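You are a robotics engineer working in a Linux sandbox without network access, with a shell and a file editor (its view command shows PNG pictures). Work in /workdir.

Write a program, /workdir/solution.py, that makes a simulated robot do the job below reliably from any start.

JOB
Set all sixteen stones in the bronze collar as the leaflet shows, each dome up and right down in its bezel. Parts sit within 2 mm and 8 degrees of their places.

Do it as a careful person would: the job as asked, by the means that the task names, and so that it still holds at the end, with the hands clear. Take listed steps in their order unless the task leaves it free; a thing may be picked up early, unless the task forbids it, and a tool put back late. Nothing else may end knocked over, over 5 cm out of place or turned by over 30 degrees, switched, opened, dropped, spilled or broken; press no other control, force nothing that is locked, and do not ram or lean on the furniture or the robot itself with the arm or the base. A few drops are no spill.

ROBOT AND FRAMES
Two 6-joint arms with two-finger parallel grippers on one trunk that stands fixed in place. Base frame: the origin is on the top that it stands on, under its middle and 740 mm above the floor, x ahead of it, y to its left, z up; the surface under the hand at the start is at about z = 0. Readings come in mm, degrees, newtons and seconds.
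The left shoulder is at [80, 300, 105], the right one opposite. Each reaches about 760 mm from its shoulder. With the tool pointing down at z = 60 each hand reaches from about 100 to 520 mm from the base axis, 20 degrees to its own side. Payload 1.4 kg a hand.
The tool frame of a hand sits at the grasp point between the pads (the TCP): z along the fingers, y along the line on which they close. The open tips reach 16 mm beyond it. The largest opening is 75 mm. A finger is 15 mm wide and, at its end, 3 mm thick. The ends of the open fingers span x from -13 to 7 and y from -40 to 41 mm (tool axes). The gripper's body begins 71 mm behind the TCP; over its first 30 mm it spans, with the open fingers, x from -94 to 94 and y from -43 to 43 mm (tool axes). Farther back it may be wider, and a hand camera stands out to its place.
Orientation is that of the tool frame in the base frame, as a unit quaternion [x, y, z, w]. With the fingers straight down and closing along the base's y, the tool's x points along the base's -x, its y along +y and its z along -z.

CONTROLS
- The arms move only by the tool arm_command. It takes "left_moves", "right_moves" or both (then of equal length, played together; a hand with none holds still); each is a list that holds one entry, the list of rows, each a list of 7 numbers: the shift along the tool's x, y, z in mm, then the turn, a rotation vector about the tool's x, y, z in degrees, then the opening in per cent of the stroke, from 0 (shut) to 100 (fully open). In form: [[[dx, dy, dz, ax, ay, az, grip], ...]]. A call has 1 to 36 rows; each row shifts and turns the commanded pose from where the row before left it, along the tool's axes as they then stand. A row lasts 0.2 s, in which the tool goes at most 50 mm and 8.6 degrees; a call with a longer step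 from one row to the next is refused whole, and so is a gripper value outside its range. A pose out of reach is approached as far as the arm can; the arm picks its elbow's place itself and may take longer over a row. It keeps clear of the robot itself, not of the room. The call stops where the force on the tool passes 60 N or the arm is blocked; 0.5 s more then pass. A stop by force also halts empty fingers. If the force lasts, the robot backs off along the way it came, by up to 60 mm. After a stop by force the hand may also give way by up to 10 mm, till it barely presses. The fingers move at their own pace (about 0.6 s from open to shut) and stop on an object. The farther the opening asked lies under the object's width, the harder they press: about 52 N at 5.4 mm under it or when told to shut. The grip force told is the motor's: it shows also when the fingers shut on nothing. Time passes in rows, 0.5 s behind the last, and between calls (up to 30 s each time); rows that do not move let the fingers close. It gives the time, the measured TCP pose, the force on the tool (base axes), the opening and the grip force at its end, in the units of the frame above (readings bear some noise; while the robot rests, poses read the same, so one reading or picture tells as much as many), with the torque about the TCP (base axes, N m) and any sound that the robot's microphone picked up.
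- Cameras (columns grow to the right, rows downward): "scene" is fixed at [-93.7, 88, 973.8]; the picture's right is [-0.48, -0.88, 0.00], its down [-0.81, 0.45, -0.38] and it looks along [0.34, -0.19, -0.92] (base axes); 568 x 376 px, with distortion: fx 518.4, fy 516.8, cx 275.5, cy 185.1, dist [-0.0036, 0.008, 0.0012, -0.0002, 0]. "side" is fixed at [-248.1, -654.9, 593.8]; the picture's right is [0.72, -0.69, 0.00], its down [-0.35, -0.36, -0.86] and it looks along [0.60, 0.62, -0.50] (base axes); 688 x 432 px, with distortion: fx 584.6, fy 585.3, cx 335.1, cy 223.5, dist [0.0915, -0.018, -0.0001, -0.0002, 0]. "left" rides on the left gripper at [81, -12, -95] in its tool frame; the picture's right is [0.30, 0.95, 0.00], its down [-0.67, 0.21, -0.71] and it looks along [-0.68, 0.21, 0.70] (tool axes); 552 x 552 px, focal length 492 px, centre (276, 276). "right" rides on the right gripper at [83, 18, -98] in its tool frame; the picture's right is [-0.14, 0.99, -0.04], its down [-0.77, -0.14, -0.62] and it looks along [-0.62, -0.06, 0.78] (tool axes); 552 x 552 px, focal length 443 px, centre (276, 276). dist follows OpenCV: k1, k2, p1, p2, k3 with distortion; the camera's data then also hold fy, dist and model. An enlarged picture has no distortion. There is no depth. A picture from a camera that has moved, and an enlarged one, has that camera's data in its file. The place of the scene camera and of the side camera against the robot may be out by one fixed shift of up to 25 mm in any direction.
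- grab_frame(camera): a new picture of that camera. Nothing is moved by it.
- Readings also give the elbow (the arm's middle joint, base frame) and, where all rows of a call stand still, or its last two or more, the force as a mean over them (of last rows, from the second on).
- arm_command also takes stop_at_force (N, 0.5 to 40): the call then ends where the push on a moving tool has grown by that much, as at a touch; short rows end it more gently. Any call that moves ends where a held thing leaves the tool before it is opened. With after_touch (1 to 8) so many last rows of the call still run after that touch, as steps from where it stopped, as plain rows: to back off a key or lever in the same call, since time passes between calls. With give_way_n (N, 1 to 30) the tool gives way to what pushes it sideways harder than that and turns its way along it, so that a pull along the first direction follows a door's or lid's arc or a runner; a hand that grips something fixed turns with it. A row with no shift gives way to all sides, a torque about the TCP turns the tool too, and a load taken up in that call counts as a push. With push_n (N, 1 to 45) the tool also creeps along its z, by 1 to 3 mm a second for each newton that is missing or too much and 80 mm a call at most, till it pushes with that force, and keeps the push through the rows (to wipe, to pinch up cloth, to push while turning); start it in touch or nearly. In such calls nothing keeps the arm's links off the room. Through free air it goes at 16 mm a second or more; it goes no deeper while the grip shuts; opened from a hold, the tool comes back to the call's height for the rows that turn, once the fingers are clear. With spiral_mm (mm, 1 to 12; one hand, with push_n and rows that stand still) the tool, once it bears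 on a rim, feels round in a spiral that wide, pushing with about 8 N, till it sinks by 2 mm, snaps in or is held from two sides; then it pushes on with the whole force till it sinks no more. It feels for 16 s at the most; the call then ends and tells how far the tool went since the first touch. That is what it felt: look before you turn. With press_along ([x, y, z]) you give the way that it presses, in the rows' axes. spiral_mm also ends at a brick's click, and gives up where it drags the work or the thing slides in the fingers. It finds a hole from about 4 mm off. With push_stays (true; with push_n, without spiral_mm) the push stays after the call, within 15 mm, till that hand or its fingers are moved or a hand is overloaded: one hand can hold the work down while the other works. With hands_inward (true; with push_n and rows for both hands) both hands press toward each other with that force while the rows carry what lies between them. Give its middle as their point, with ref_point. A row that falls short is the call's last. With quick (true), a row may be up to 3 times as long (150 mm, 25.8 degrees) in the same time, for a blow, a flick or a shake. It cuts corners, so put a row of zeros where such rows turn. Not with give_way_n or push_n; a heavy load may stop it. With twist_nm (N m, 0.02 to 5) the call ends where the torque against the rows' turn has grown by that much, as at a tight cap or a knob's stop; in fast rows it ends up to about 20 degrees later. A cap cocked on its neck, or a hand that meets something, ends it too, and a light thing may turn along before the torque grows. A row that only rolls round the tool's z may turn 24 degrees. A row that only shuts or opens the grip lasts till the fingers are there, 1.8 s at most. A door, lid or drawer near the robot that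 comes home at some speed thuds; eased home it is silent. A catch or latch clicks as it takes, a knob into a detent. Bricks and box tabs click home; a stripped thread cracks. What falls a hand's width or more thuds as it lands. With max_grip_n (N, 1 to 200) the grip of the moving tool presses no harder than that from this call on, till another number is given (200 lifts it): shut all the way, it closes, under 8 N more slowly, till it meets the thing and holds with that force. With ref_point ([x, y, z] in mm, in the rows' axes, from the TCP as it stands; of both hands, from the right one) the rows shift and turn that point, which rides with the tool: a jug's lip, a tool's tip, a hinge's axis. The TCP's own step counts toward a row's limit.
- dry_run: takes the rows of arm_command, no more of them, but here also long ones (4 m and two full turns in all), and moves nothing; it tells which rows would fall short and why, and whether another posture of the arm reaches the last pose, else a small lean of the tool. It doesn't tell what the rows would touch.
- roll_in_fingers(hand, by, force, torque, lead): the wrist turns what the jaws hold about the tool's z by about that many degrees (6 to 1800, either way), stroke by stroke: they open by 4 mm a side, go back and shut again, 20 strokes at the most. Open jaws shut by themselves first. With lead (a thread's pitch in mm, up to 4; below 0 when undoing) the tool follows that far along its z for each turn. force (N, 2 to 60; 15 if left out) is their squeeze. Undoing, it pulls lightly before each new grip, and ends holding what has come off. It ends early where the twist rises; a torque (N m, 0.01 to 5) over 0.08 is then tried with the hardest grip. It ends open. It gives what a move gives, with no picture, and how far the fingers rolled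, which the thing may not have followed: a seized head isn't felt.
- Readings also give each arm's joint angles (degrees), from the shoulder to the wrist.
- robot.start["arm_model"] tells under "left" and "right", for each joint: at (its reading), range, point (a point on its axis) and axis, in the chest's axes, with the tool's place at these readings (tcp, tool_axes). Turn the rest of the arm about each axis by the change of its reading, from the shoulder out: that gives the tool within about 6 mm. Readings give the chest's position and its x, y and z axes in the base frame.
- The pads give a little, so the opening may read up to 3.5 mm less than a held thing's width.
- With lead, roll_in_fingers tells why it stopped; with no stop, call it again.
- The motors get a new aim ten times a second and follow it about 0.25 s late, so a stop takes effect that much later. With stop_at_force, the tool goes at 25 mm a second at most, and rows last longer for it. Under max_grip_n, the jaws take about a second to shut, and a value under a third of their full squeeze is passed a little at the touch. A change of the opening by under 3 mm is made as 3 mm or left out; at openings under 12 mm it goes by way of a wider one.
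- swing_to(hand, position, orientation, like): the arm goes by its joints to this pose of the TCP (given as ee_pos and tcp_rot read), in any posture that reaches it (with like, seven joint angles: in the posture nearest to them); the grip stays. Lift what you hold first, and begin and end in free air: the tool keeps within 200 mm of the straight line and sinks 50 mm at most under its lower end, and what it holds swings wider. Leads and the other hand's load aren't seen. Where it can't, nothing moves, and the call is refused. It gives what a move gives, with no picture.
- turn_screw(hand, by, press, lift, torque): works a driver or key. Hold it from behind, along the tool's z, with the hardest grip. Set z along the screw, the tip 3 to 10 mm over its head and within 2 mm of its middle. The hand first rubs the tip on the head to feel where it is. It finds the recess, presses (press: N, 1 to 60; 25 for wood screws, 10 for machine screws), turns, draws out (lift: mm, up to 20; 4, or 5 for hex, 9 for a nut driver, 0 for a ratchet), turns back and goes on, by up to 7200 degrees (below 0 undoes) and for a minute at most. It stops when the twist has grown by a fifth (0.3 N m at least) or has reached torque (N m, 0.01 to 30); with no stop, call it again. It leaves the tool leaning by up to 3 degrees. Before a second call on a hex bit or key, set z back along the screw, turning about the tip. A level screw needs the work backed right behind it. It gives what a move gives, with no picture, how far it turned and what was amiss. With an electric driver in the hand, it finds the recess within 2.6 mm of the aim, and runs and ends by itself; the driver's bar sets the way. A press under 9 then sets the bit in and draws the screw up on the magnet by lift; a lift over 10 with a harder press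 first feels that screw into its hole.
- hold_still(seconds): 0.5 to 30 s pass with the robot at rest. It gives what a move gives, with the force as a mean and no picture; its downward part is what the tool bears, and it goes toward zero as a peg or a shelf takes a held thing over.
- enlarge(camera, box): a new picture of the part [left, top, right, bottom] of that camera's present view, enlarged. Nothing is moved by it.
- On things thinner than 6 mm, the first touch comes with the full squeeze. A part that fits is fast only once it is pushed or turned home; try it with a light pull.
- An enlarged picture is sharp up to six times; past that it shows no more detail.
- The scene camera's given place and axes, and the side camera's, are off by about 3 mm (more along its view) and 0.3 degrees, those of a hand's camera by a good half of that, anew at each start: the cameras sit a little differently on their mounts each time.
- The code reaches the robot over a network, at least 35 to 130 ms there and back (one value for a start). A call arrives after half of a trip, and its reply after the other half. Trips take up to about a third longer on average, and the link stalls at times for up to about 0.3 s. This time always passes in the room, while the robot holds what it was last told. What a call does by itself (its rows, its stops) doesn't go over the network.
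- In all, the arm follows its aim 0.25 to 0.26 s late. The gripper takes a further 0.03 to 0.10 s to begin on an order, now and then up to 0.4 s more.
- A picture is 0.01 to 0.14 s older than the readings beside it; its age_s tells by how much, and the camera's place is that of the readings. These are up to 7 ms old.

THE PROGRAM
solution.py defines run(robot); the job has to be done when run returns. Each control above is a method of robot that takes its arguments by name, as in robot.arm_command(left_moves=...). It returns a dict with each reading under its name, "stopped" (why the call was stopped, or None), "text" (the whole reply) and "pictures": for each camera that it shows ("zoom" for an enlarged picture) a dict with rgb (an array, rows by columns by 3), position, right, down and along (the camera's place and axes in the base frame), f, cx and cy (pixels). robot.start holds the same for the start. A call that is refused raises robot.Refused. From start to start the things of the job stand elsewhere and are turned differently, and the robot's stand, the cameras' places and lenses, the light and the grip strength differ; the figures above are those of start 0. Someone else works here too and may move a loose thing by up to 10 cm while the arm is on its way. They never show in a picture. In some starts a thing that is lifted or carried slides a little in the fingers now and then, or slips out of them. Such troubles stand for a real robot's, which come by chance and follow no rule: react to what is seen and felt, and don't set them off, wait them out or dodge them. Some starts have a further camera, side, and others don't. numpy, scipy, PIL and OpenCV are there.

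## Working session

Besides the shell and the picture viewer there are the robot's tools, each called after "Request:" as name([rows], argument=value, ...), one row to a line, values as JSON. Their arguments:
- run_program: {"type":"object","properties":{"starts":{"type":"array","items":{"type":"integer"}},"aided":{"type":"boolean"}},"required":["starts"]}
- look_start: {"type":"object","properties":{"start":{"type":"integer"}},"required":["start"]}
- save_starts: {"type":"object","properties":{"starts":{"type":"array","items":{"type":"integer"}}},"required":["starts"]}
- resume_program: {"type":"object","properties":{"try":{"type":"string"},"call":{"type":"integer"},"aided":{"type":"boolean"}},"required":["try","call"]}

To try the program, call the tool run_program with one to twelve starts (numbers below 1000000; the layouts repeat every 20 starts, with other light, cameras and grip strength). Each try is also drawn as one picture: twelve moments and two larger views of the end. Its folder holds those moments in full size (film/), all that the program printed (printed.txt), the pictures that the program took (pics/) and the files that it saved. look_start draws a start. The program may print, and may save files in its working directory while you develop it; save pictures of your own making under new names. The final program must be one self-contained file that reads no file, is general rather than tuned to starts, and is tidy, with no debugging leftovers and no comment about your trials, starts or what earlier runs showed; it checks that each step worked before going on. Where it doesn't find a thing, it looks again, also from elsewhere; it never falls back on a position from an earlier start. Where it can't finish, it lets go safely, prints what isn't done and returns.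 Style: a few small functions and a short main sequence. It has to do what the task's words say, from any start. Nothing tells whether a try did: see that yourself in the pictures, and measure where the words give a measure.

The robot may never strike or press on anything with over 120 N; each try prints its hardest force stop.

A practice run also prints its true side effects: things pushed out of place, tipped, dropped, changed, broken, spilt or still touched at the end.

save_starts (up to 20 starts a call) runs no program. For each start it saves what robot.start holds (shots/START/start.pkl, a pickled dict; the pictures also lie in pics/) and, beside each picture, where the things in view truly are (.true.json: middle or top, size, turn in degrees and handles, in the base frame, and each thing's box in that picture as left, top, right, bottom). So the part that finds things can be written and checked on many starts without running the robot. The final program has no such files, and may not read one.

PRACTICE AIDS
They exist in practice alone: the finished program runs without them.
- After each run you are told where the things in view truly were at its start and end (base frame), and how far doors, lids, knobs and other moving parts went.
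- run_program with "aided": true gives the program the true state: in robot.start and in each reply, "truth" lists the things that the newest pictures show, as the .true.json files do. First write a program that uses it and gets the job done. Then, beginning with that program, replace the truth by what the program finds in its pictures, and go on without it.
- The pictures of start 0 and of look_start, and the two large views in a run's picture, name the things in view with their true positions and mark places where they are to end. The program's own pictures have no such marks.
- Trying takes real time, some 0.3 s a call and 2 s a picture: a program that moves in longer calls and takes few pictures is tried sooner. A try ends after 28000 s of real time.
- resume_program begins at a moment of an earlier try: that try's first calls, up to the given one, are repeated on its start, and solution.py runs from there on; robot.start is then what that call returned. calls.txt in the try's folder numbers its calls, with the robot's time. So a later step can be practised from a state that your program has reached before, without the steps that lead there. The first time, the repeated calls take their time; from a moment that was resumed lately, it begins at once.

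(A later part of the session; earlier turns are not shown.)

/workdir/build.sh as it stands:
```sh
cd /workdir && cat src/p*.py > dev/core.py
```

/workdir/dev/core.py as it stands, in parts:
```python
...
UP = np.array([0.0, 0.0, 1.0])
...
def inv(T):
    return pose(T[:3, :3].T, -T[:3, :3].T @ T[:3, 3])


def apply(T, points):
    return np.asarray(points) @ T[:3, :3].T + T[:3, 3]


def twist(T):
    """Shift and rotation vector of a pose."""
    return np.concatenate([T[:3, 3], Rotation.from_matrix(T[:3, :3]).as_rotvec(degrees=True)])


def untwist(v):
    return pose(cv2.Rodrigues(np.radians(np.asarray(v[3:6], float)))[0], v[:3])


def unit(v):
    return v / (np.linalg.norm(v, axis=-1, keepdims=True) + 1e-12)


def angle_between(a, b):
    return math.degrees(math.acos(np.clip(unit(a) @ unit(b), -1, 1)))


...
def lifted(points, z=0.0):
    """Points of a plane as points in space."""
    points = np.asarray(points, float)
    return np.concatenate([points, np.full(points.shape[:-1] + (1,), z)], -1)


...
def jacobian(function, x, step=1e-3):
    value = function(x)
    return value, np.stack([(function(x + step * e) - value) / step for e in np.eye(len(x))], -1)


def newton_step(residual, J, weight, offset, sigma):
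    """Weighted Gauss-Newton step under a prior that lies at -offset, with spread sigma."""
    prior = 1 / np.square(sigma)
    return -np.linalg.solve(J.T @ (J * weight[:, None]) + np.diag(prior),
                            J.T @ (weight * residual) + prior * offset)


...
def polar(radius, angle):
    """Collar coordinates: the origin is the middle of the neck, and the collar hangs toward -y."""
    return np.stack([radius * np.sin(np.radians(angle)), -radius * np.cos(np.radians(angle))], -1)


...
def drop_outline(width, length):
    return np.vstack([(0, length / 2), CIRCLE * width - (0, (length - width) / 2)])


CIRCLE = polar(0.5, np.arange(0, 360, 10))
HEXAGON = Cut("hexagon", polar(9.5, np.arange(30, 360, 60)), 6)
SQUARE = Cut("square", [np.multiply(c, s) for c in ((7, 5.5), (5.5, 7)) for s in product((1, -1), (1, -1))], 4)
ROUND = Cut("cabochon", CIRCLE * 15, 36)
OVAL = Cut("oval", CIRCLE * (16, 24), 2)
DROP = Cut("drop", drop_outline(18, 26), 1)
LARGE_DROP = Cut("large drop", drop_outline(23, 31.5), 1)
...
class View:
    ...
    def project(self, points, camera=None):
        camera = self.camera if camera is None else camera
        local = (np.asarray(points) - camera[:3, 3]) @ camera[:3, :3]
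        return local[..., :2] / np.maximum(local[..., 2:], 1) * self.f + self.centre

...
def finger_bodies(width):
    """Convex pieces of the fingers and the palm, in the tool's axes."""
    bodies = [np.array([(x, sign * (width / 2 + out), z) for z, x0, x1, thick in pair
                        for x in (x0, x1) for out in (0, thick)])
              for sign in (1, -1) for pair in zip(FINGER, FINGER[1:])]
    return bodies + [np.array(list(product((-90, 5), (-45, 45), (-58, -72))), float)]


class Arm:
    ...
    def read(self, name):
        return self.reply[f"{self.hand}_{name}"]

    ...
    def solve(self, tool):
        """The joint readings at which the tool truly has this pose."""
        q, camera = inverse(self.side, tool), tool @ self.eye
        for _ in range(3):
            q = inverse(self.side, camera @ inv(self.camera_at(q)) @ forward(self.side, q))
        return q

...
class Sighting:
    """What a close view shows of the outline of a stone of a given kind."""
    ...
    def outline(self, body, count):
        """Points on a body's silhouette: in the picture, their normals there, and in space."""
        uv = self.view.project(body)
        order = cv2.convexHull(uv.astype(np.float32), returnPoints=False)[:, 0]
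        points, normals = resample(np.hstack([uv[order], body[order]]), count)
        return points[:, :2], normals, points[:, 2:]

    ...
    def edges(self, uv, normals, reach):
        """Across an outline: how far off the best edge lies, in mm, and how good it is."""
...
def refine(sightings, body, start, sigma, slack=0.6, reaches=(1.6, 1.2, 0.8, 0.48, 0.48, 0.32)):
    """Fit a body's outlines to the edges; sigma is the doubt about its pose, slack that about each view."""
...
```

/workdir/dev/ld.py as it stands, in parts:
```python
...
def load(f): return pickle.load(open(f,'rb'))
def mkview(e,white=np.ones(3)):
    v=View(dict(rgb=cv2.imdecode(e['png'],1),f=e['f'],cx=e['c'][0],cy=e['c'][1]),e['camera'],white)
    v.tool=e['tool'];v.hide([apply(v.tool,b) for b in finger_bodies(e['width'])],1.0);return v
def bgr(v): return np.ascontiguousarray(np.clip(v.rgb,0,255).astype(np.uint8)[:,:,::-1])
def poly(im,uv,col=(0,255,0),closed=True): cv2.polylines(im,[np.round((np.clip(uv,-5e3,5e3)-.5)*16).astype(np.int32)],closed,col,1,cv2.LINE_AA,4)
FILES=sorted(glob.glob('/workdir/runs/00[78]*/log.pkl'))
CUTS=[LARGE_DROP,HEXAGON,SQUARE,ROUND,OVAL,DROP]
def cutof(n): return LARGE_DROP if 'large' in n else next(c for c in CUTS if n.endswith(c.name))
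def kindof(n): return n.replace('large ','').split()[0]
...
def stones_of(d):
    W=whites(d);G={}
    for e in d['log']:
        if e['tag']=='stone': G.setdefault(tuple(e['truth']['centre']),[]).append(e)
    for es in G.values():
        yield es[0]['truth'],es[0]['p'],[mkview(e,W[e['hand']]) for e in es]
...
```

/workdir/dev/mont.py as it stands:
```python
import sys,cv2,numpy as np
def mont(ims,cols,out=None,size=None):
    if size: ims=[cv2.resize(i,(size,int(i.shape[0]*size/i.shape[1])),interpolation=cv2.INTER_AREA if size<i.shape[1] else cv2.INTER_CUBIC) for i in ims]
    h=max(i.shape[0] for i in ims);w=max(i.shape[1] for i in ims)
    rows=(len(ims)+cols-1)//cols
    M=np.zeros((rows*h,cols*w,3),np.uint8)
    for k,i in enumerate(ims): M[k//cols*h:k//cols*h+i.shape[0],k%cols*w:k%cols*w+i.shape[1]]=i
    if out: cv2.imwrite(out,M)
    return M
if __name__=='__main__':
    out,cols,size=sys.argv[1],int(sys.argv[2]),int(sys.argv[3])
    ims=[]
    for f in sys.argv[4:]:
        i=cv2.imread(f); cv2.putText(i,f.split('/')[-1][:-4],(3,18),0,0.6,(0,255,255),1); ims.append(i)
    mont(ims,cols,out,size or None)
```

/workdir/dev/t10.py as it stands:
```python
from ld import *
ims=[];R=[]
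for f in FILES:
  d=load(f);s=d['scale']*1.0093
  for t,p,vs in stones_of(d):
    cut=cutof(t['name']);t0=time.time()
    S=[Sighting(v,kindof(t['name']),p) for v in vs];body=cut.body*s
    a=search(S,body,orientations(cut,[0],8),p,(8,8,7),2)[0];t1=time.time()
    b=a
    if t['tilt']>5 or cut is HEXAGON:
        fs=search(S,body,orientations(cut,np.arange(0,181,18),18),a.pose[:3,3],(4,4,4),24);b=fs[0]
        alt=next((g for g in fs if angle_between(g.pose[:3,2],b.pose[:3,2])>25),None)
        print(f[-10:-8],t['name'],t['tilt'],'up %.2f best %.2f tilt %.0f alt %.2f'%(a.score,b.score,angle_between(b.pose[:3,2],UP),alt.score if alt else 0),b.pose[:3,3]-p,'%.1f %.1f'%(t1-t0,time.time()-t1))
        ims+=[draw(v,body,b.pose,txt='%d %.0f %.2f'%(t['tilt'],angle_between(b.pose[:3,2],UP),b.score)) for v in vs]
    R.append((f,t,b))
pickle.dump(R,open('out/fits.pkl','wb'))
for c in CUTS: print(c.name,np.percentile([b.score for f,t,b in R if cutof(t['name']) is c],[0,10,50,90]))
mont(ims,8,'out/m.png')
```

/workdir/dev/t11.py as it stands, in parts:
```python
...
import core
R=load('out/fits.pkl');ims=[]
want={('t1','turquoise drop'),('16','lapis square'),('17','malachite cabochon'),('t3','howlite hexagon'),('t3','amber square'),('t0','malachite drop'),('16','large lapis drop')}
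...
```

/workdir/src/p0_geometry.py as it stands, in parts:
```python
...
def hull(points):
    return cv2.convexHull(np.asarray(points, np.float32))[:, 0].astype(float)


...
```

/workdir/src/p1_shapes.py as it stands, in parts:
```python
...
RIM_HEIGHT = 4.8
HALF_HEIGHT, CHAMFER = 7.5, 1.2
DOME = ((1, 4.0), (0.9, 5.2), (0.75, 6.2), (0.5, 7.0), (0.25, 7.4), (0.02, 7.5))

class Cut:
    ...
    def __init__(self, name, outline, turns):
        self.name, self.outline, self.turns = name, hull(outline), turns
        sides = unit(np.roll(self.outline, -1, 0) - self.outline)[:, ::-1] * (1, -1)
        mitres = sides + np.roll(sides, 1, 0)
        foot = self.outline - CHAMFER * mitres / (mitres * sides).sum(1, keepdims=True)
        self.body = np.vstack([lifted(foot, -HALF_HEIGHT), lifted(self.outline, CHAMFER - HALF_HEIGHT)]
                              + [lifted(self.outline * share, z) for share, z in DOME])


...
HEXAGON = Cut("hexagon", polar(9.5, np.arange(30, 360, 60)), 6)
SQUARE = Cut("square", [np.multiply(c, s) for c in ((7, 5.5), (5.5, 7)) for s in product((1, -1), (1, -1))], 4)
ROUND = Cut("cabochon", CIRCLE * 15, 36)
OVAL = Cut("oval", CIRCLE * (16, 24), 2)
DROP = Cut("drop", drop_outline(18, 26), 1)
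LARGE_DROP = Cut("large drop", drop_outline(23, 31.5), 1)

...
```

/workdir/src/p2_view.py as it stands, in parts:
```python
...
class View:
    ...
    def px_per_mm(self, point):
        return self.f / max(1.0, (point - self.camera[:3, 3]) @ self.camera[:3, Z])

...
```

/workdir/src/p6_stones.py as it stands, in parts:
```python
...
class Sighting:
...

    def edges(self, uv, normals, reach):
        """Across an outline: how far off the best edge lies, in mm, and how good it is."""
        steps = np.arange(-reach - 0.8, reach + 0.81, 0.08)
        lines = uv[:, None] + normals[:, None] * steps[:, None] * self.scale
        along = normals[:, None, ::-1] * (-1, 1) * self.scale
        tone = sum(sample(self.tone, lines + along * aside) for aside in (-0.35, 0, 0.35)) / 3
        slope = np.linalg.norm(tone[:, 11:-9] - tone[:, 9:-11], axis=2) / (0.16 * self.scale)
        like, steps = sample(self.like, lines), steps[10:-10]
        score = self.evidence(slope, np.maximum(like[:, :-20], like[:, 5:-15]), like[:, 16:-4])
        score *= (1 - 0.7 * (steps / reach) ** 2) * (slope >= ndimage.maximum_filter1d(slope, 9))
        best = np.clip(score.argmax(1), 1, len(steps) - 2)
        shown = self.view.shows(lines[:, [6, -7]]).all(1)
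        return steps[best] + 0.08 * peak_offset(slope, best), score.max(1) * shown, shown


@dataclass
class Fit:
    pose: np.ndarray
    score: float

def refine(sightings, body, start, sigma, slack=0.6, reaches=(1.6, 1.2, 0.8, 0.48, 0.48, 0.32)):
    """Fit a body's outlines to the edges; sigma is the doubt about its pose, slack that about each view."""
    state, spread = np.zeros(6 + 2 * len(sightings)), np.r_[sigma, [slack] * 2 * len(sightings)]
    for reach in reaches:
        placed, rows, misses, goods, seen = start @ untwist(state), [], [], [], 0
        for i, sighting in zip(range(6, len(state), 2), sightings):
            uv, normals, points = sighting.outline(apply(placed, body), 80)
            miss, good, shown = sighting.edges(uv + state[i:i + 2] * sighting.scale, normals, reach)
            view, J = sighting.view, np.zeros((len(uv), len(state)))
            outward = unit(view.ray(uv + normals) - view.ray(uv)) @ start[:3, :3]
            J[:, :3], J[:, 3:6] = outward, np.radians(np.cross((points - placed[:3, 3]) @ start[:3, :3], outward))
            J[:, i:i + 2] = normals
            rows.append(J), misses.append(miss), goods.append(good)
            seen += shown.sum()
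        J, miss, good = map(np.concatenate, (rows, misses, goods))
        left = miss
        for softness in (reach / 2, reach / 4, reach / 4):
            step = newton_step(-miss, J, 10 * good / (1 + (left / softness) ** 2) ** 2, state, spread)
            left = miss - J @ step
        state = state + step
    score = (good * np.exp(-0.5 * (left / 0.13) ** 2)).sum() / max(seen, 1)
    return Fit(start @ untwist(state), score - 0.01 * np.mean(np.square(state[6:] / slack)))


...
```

View /workdir/out/m.png

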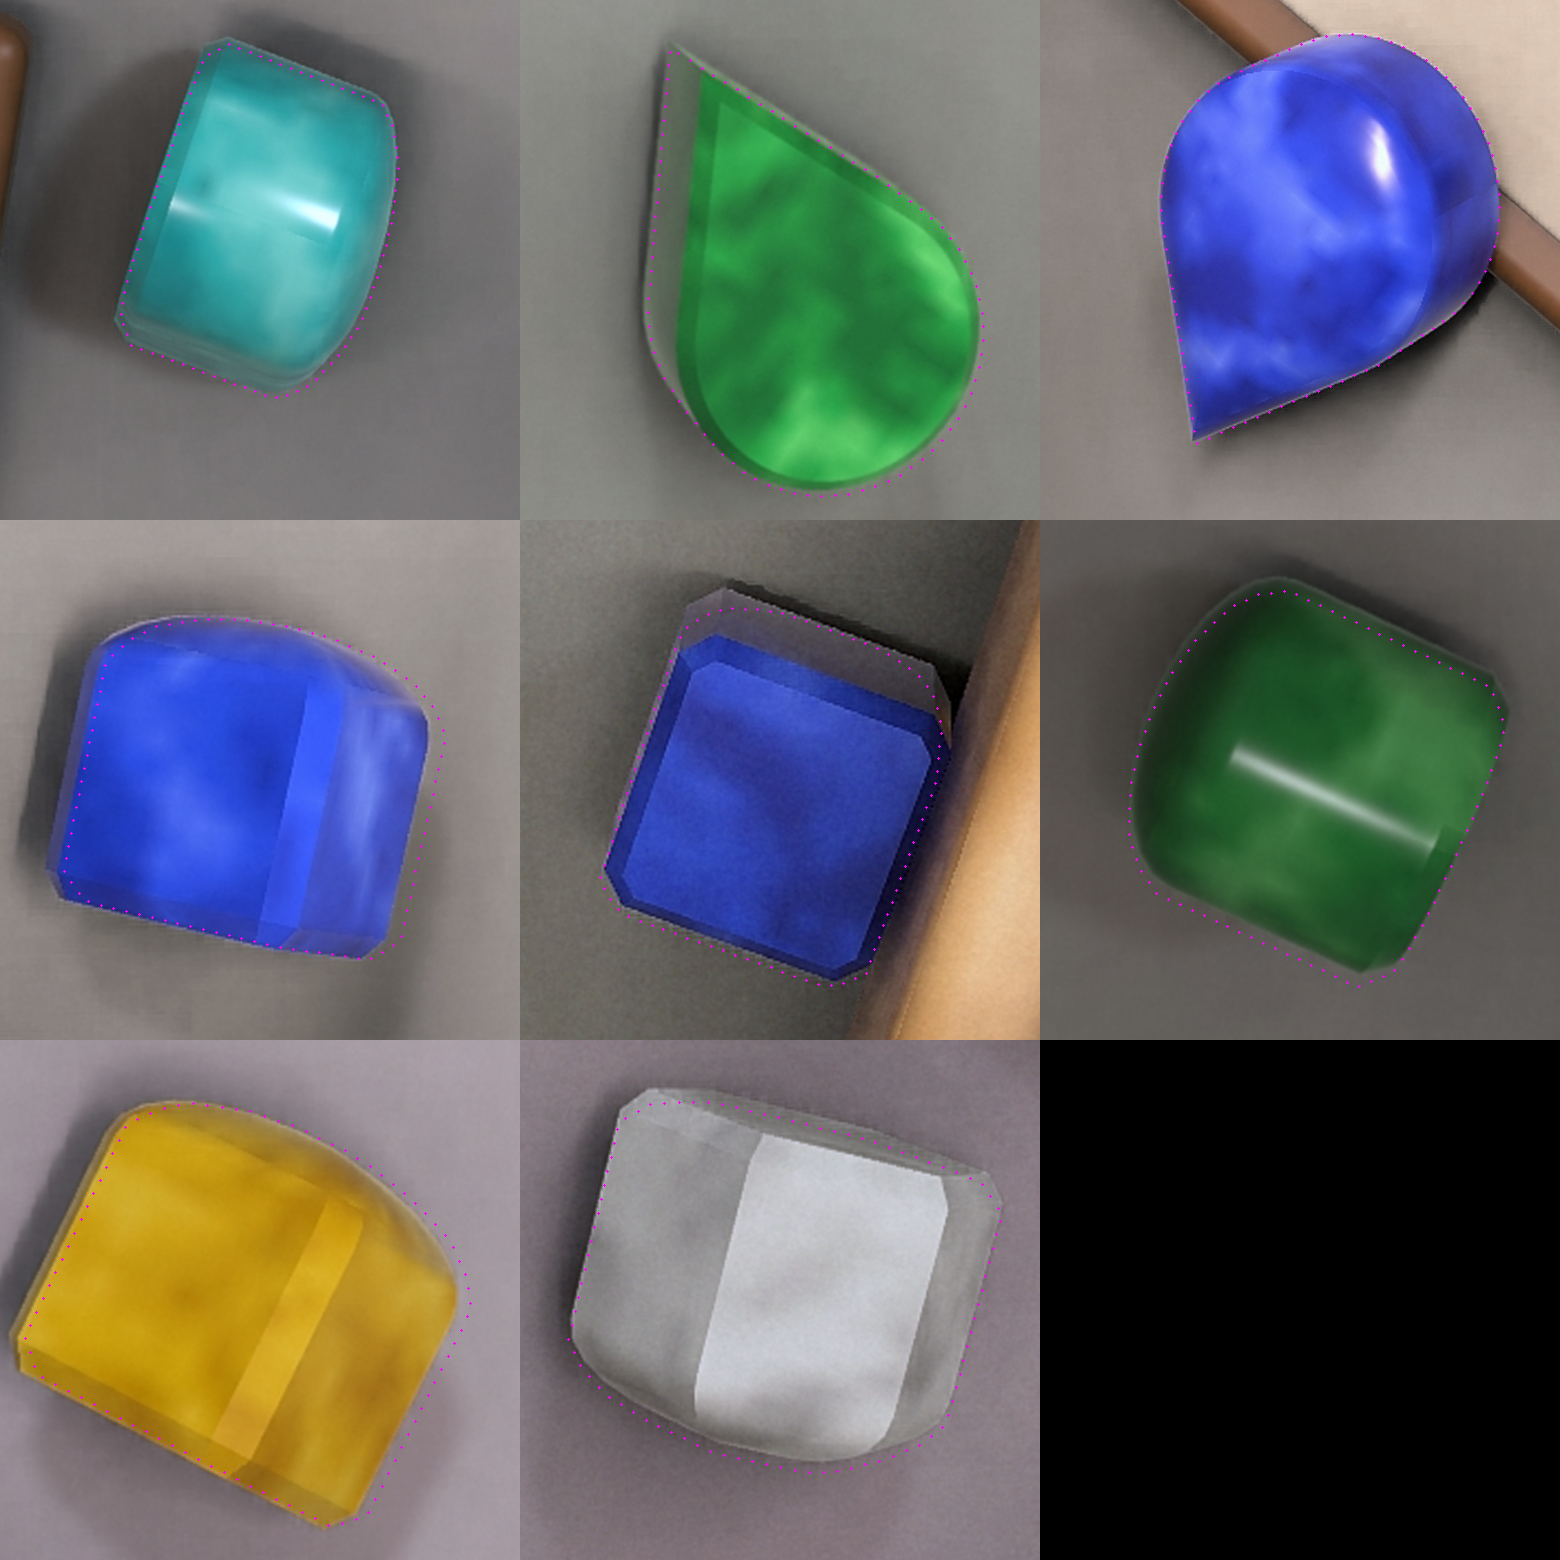

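```bash
cd /workdir && cat > dev/t12.py <<'E'
from ld import *
import core
R=load('out/fits.pkl')
SH=(1,.95,.85,.7,.5,.25)
def mk(cut,p):
    cw,ch,zb,dw,sc,L1,L2,dy1,dy2,hw,ow,ol,rw,sw=p[:14];zs=p[14:20].copy()
    zs=zs+p[20]*(np.ptp(cut.outline[:,0])-16)/10*(7.5-zs)/3.5
    o={HEXAGON:polar(9.5+hw,np.arange(30,360,60)),SQUARE:[np.multiply(c,s) for c in((7+sw,sc),(sc,7+sw)) for s in product((1,-1),(1,-1))],ROUND:CIRCLE*(15+rw),OVAL:CIRCLE*(16+ow,24+ol),DROP:drop_outline(18+dw,L1),LARGE_DROP:drop_outline(23+dw,L2)}[cut]
    o=cv2.convexHull(np.float32(o),returnPoints=False)[:,0],np.array(o,float);o=o[1][o[0]]
    sides=unit(np.roll(o,-1,0)-o)[:,::-1]*(1,-1);m=sides+np.roll(sides,1,0);foot=o-cw*m/(m*sides).sum(1,keepdims=True)
    c=np.array((0,dy1 if cut is DROP else dy2 if cut is LARGE_DROP else 0))
    return np.vstack([lifted(foot,zb),lifted(o,zb+ch)]+[lifted(c+(o-c)*s,z) for s,z in zip(SH,zs)])
p=np.array([.8,1.2,-7.5,0,5.5,26,31.5,0,0,0,0,0,0,0,4,5,5.7,6.4,7,7.4,0]);p0=p.copy()
sig=np.array([1,1,.001,1,1,1,1,3,3,1,1,1,1,1,1,1,1,1,1,1,1])
D=[];i=0
for f in FILES:
  d=load(f);s=d['scale']*1.0093
  for t,pp,vs in stones_of(d):
    T=R[i][2].pose;i+=1;cut=cutof(t['name'])
    if abs(angle_between(T[:3,2],UP)-t['tilt'])>6: continue
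    for v in vs:
        S=Sighting(v,kindof(t['name']),pp);b=mk(cut,p)*s
        F=refine([S],b,T,(2,2,2,1,1,1),.01)
        uv,n,_=S.outline(apply(F.pose,b),160);m,g,_=S.edges(uv,n,.4)
        v.rgb=None;v.hidden=None
        D.append([v,cut,s,T,(uv+n*m[:,None]*S.scale)[g>.4],S.scale,twist(inv(T)@F.pose)])
def res(e,b,x):
    v,cut,s,T,pts,k,_=e
    P=v.project(apply(T@untwist(x),b*s));P=P[cv2.convexHull(P.astype(np.float32),returnPoints=False)[:,0]]
    n=unit(np.roll(P,-1,0)-P)[:,::-1]*(1,-1)
    return (pts@n.T-(P*n).sum(1)).max(1)/k
for it in range(6):
    B={c:[mk(c,p+.02*e) for e in np.vstack([0*p,np.eye(len(p))])] for c in CUTS}
    H=np.diag(1/sig**2);g=H@(p-p0);al=[]
    for e in D:
        b=B[e[1]];sg=np.array([1,1,1,1.5,1.5,1.5])
        for _ in range(2):
            r,J=jacobian(lambda x:res(e,b[0],x),e[6],.01);w=30/(1+(r/.08)**2);e[6]=e[6]+newton_step(r,J,w,e[6],sg)
        r=res(e,b[0],e[6]);K=np.stack([(res(e,bb,e[6])-r)/.02 for bb in b[1:]],1);w=30/(1+(r/.08)**2)
        A=J.T@(J*w[:,None])+np.diag(1/sg**2);C=J.T@(K*w[:,None])
        H+=K.T@(K*w[:,None])-C.T@np.linalg.solve(A,C);g+=K.T@(w*r);al.append(r)
    p=p-np.linalg.solve(H,g);print(p,np.percentile(np.abs(np.concatenate(al)),[50,90])*100)
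print(np.sqrt(np.diag(np.linalg.inv(H))))
E
python dev/t12.py
```

```text
[ 0.84  1.17 -7.5  -0.11  5.51 25.87 31.3  -0.15 -0.36 -0.01 -0.11 -0.15 -0.11 -0.04  3.88  4.89  5.65  6.31  6.94  7.34 -0.07] [ 3.13 14.25]
[ 0.98  1.29 -7.5  -0.09  5.53 25.92 31.41 -0.04 -0.82 -0.   -0.09 -0.11 -0.12 -0.05  4.    5.02  5.8   6.41  7.06  7.45  0.07] [ 2.97 12.23]
[ 0.54  0.77 -7.5  -0.08  5.52 25.91 31.33 -0.63 -0.35 -0.01 -0.09 -0.13 -0.14 -0.05  3.5   4.5   5.34  6.07  6.7   7.13 -0.32] [ 2.96 12.21]
[ 1.26  1.59 -7.5  -0.12  5.55 25.87 31.4   0.15 -1.88  0.01 -0.14 -0.15 -0.14 -0.05  4.23  5.23  6.04  6.64  7.25  7.63  0.15] [ 3.06 12.6 ]
[ 0.38  0.56 -7.5  -0.07  5.54 25.95 31.33 -1.07  0.11 -0.   -0.09 -0.09 -0.13 -0.06  3.34  4.34  5.24  5.95  6.58  6.98 -0.51] [ 3.37 13.68]
[ 1.35  1.68 -7.5  -0.13  5.58 25.88 31.4   0.17 -0.65  0.04 -0.13 -0.15 -0.14 -0.06  4.31  5.3   6.15  6.69  7.33  7.66  0.3 ] [ 3.27 13.64]
[0.02 0.03 0.   0.02 0.01 0.02 0.04 0.29 0.62 0.02 0.02 0.02 0.03 0.01 0.03 0.02 0.02 0.04 0.03 0.03 0.07]
```

```bash
cd /workdir && sed -i 's/p=p-np.linalg.solve(H,g)/p=p-.7*np.linalg.solve(H,g)/; s/g+=K.T@(w\*r);/g+=K.T@(w*r)-C.T@np.linalg.solve(A,J.T@(w*r)+e[6]\/sg**2);/; s/range(6):/range(14):/' dev/t12.py && python dev/t12.py | tail -4
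```

```text
[ 0.84  1.07 -7.5  -0.09  5.54 25.9  31.35 -0.6  -0.47 -0.   -0.11 -0.14 -0.17 -0.05  3.73  4.76  5.64  6.26  6.93  7.32 -0.  ] [ 2.78 11.75]
[ 0.84  1.07 -7.5  -0.09  5.54 25.9  31.35 -0.6  -0.46 -0.   -0.11 -0.14 -0.17 -0.05  3.72  4.75  5.63  6.26  6.93  7.32 -0.  ] [ 2.78 11.71]
[ 0.84  1.07 -7.5  -0.09  5.54 25.9  31.34 -0.61 -0.46 -0.   -0.11 -0.14 -0.17 -0.05  3.72  4.75  5.63  6.26  6.93  7.31 -0.  ] [ 2.79 11.83]
[0.02 0.03 0.   0.02 0.01 0.02 0.04 0.28 0.99 0.02 0.02 0.02 0.03 0.01 0.03 0.02 0.02 0.03 0.03 0.03 0.07]
```

```bash
cd /workdir && python - <<'E'
p='/workdir/src/p1_shapes.py';s=open(p).read()
s=s.replace('''HALF_HEIGHT, CHAMFER = 7.5, 1.2
DOME = ((1, 4.0), (0.9, 5.2), (0.75, 6.2), (0.5, 7.0), (0.25, 7.4), (0.02, 7.5))''','''HALF_HEIGHT, CHAMFER_WIDTH, CHAMFER_HEIGHT = 7.5, 0.84, 1.07
# Rings of a stone's dome: share of the outline, and height over the stone's middle.
DOME = ((1, 3.72), (0.95, 4.75), (0.85, 5.63), (0.7, 6.28), (0.5, 6.93), (0.25, 7.35))''')
s=s.replace('''        foot = self.outline - CHAMFER * mitres / (mitres * sides).sum(1, keepdims=True)
        self.body = np.vstack([lifted(foot, -HALF_HEIGHT), lifted(self.outline, CHAMFER - HALF_HEIGHT)]''','''        foot = self.outline - CHAMFER_WIDTH * mitres / (mitres * sides).sum(1, keepdims=True)
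        self.body = np.vstack([lifted(foot, -HALF_HEIGHT), lifted(self.outline, CHAMFER_HEIGHT - HALF_HEIGHT)]''')
s=s.replace('((7, 5.5), (5.5, 7))','((6.95, 5.5), (5.5, 6.95))').replace('CIRCLE * 15,','CIRCLE * 14.85,').replace('(16, 24)','(15.9, 23.9)').replace('(18, 26)','(17.9, 25.9)').replace('(23, 31.5)','(22.9, 31.35)')
open(p,'w').write(s)
p='/workdir/src/p6_stones.py';s=open(p).read()
s=s.replace('''    def edges(self, uv, normals, reach):''','''    def edges(self, uv, normals, reach, outermost=True):''')
s=s.replace("like[:, 16:-4])","like[:, 16:-4] * outermost)")
s=s.replace('''

@dataclass
class Fit:''','''
    def foot_evidence(self, body, foot):
        """Above 0 where the sharp rim of the flat foot shows inside the outline, below 0 where it should but doesn't."""
        middle = foot.mean(0)
        if angle_between(middle - body.mean(0), self.view.camera[:3, 3] - middle) > 75:
            return 0.0
        border, outward, _ = self.outline(body, 60)
        uv, normals, _ = self.outline(foot, 60)
        inside = ((border * outward).sum(1) - uv @ outward.T).min(1) > 0.5 * self.scale
        miss, good, shown = self.edges(uv, normals, 0.32, outermost=False)
        return np.mean((good * np.exp(-0.5 * (miss / 0.15) ** 2) - 0.4) * inside * shown)


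@dataclass
class Fit:''')
s=s.replace('''    return Fit(start @ untwist(state), score - 0.01 * np.mean(np.square(state[6:] / slack)))''','''    placed, foot = start @ untwist(state), body[:, Z] < body[:, Z].min() + 0.01
    shifted = [apply(placed, body) + s.view.camera[:3, :2] @ off for s, off in zip(sightings, state[6:].reshape(-1, 2))]
    rim = np.mean([s.foot_evidence(points, points[foot]) for s, points in zip(sightings, shifted)])
    return Fit(placed, score + 0.4 * rim - 0.01 * np.mean(np.square(state[6:] / slack)))''')
open(p,'w').write(s)
E
sh build.sh; python dev/t10.py
```

```text
t1 turquoise drop 90 up 0.23 best 0.75 tilt 89 alt 0.51 [-4.43  2.4   2.66] 0.1 0.7
t1 amethyst oval 36 up 0.37 best 0.70 tilt 36 alt 0.63 [0.99 0.3  1.  ] 0.1 0.5
t1 malachite drop 31 up 0.36 best 0.71 tilt 31 alt 0.55 [1.22 0.91 0.69] 0.1 0.7
t1 howlite hexagon 0 up 0.82 best 0.82 tilt 0 alt 0.76 [0.45 1.19 1.62] 0.1 0.3
t0 malachite drop 180 up 0.62 best 0.72 tilt 177 alt 0.62 [ 1.2  -2.54  2.56] 0.1 0.7
t0 howlite hexagon 0 up 0.79 best 0.80 tilt 1 alt 0.76 [ 0.86 -1.8   2.78] 0.1 0.3
11 carnelian oval 140 up 0.31 best 0.66 tilt 140 alt 0.60 [-1.2  -0.74  1.86] 0.1 0.5
11 malachite cabochon 90 up 0.38 best 0.58 tilt 89 alt 0.49 [-0.65  0.5   1.5 ] 0.1 0.2
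11 howlite hexagon 0 up 0.77 best 0.77 tilt 0 alt 0.71 [-1.48 -1.05  1.64] 0.1 0.3
13 lapis square 90 up 0.61 best 0.79 tilt 90 alt 0.60 [-0.91  1.06  1.25] 0.1 0.3
16 large lapis drop 27 up 0.82 best 0.82 tilt 27 alt 0.74 [3.51 1.4  2.16] 0.1 0.7
16 lapis square 90 up 0.44 best 0.75 tilt 89 alt 0.59 [3.73 0.64 0.8 ] 0.1 0.3
16 lapis square 180 up 0.59 best 0.59 tilt 1 alt 0.56 [-0.21 -0.11  1.64] 0.1 0.3
16 howlite hexagon 0 up 0.82 best 0.82 tilt 0 alt 0.74 [-0.98  0.65  1.69] 0.1 0.3
17 lapis square 90 up 0.54 best 0.66 tilt 89 alt 0.54 [-2.46  0.43  2.01] 0.1 0.3
17 malachite cabochon 90 up 0.33 best 0.70 tilt 91 alt 0.50 [ 1.05 -1.54  3.37] 0.1 0.2
17 howlite hexagon 0 up 0.87 best 0.87 tilt 1 alt 0.86 [ 2.26 -1.78  3.21] 0.1 0.3
t3 amber square 90 up 0.44 best 0.70 tilt 89 alt 0.57 [-0.6   1.48  2.24] 0.1 0.3
t3 howlite hexagon 90 up 0.39 best 0.86 tilt 91 alt 0.58 [ 1.77 -2.31  1.15] 0.1 0.3
t9 large lapis drop 39 up 0.42 best 0.80 tilt 39 alt 0.71 [-0.55  3.03  2.68] 0.1 0.7
t9 lapis square 90 up 0.37 best 0.73 tilt 89 alt 0.62 [0.87 3.74 2.82] 0.1 0.3
t9 lapis square 90 up 0.67 best 0.82 tilt 90 alt 0.65 [2.73 1.18 1.3 ] 0.1 0.3
t9 howlite hexagon 0 up 0.68 best 0.68 tilt 1 alt 0.64 [2.73 0.67 2.28] 0.1 0.3
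large drop [0.56 0.56 0.68 0.81]
hexagon [0.68 0.74 0.82 0.86]
square [0.44 0.53 0.65 0.75]
cabochon [0.47 0.55 0.63 0.71]
oval [0.48 0.54 0.66 0.73]
drop [0.49 0.56 0.68 0.75]
```

```bash
cd /workdir && cat > dev/t13.py <<'E'
from ld import *
ims=[]
for f in FILES[:5]:
  d=load(f)
  for e in d['log']:
    if e['tag']=='tip':
        v=mkview(e);v.rgb=255*(v.rgb/255)**.6;im=bgr(v)
        for b in finger_bodies(e['width'])[0:6:3]:
            poly(im,hull(v.project(apply(v.tool,b))));poly(im,hull(v.project(apply(v.tool,b[:4]))),(255,0,255))
        ims.append(im)
mont(ims,6,'out/m.png',270)
E
python dev/t13.py
```

```text
(no output)
```

View /workdir/out/m.png

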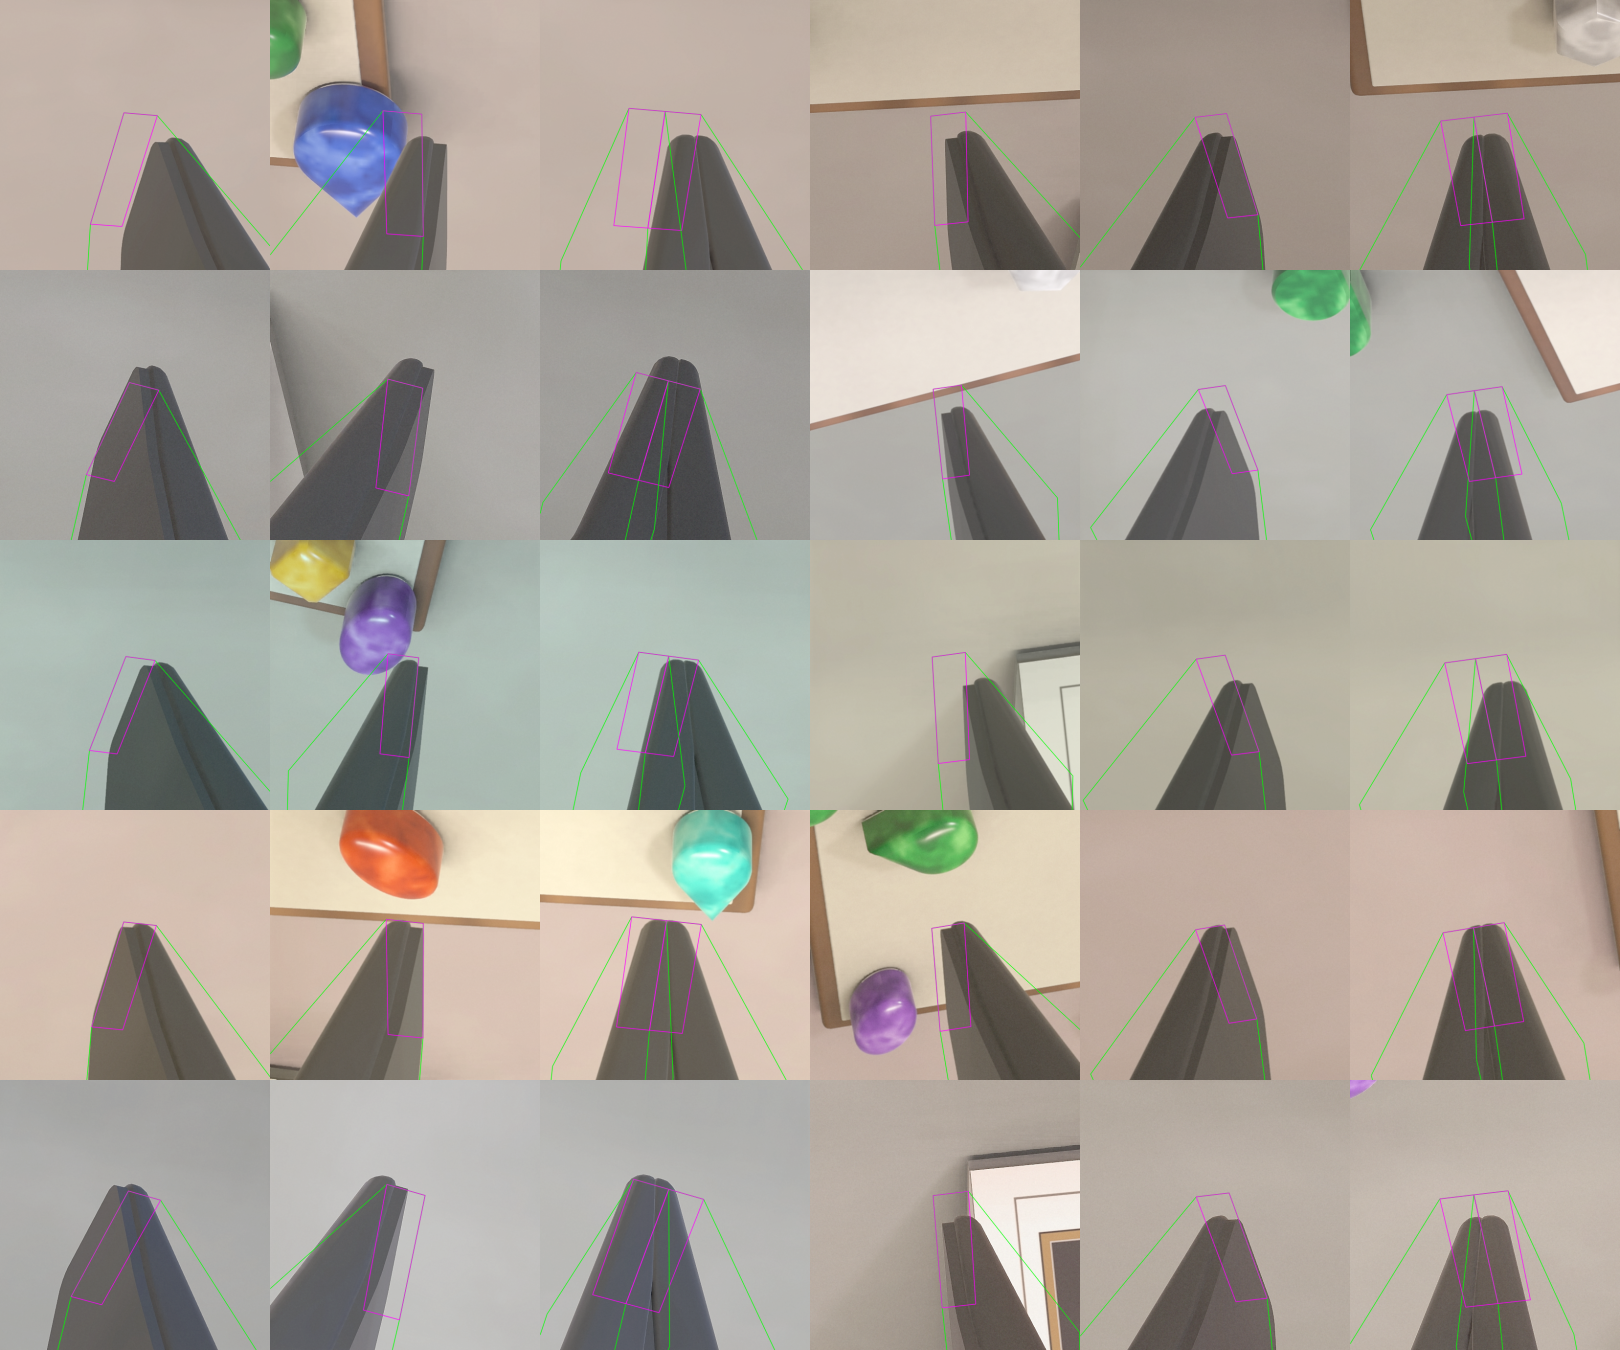

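```bash
cd /workdir && cat > dev/t14.py <<'E'
from ld import *
from scipy.optimize import least_squares
D=[]
for f in FILES:
  d=load(f)
  for hand in('left','right'):
    G=[]
    for e in d['log']:
      if e['tag']=='tip' and e['hand']==hand:
        v=mkview(e);g=cv2.GaussianBlur(v.rgb.max(2),(0,0),1)
        th,m=cv2.threshold(g.astype(np.uint8),0,1,cv2.THRESH_BINARY_INV+cv2.THRESH_OTSU)
        c=max(cv2.findContours(m,cv2.RETR_EXTERNAL,cv2.CHAIN_APPROX_NONE)[0],key=cv2.contourArea)[:,0]+.5
        c=c[(c.min(1)>4)&(c.max(1)<547)][::6];G.append((v,e['width'],c))
    D.append(G)
def body(p,w,sg):
    t0,t1,xb,tb,tf,xf=p
    return np.array([(x,sg*(w/2+o),z) for x,t,z in((-5,t0,16),(7,t1,16),(xb,tb,-6),(xf,tf,-6)) for o in (0,t)])
def res(x):
    out=[]
    for G,t in zip(D,x[6:].reshape(-1,3)):
        for k,(v,w,c) in enumerate(G):
            b=body(x[:6],w,1) if k==0 else body(x[:6],w,-1) if k==1 else np.vstack([body(x[:6],w,1),body(x[:6],w,-1)])
            if k==2: continue
            P=hull(v.project(apply(v.tool,b+t)));n=unit(np.roll(P,-1,0)-P)[:,::-1]*(1,-1)
            out.append((c@n.T-(P*n).sum(1)).max(1)/v.px_per_mm(apply(v.tool,b[0])))
    return np.concatenate(out+[(x[:6]-x0[:6])*.02])
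x0=np.r_[2.7,2.7,-30,6,6,8,np.zeros(3*len(D))]
o=least_squares(res,x0,loss='soft_l1',f_scale=.3,diff_step=None,x_scale=1,jac=lambda x:jacobian(res,x,.02)[1],max_nfev=20)
o=least_squares(res,o.x,loss='cauchy',f_scale=.1,jac=lambda x:jacobian(res,x,.02)[1],max_nfev=20)
print(o.x[:6]);print(o.x[6:].reshape(-1,3).T,np.median(np.abs(o.fun)))
print(np.array([er[13:16] for f in FILES for er in load(f)['errors']]).T)
print([round(G[2][1],2) for G in D],[round(G[0][1],2) for G in D])
ims=[]
for G,t in list(zip(D,o.x[6:].reshape(-1,3)))[:4]:
    for v,w,c in G:
        v.rgb=255*(v.rgb/255)**.6;im=bgr(v)
        for sg in(1,-1): poly(im,hull(v.project(apply(v.tool,body(o.x[:6],w,sg)+t))))
        ims.append(im)
mont(ims,6,'out/m.png',270)
E
python dev/t14.py
```

```text
[  2.7    2.7  -18.41  -0.74   7.01   6.38]
[[  2.6   -0.29   1.28 -13.61   1.2   -1.84  -0.16  -4.96   0.52   1.99  -0.57  -2.41   4.22   0.11   0.19  -1.43]
 [ -2.27   0.88   0.46  -7.15   1.09   2.48  -0.04  -1.58  -1.36   2.63   1.77  -1.56   0.32  -0.07   2.56  -1.1 ]
 [  8.69  -2.47   1.83  17.75  -2.46  -1.91   0.26   8.43   0.29  -6.39  -0.29  -1.82   3.07  -1.93  -1.06   0.8 ]] 0.19144611393380004
[[-1.97 -0.62 -0.8   0.01 -1.34 -2.64  0.1  -0.96  0.58 -0.2  -1.91  1.33 -1.    0.25 -2.32  0.8 ]
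 [ 0.26  0.22  3.73  0.03  0.6  -0.84  1.59  1.27  2.96  0.09  1.04 -0.42  1.44  0.82  1.92 -0.63]
 [ 0.25  0.8  -0.2   2.42  1.93  0.32 -0.64 -0.44 -0.84  0.61 -0.65 -1.31 -1.12  0.73 -1.57 -1.37]]
[0.0, 0.0, 0.0, 0.0, 0.0, 0.0, 0.0, 0.0, 0.0, 0.0, 0.0, 0.0, 0.0, 0.0, 0.0, 0.0] [49.9, 49.9, 50.0, 50.0, 50.0, 50.0, 50.0, 50.0, 50.1, 50.1, 49.9, 49.9, 49.9, 49.9, 49.9, 49.9]
```

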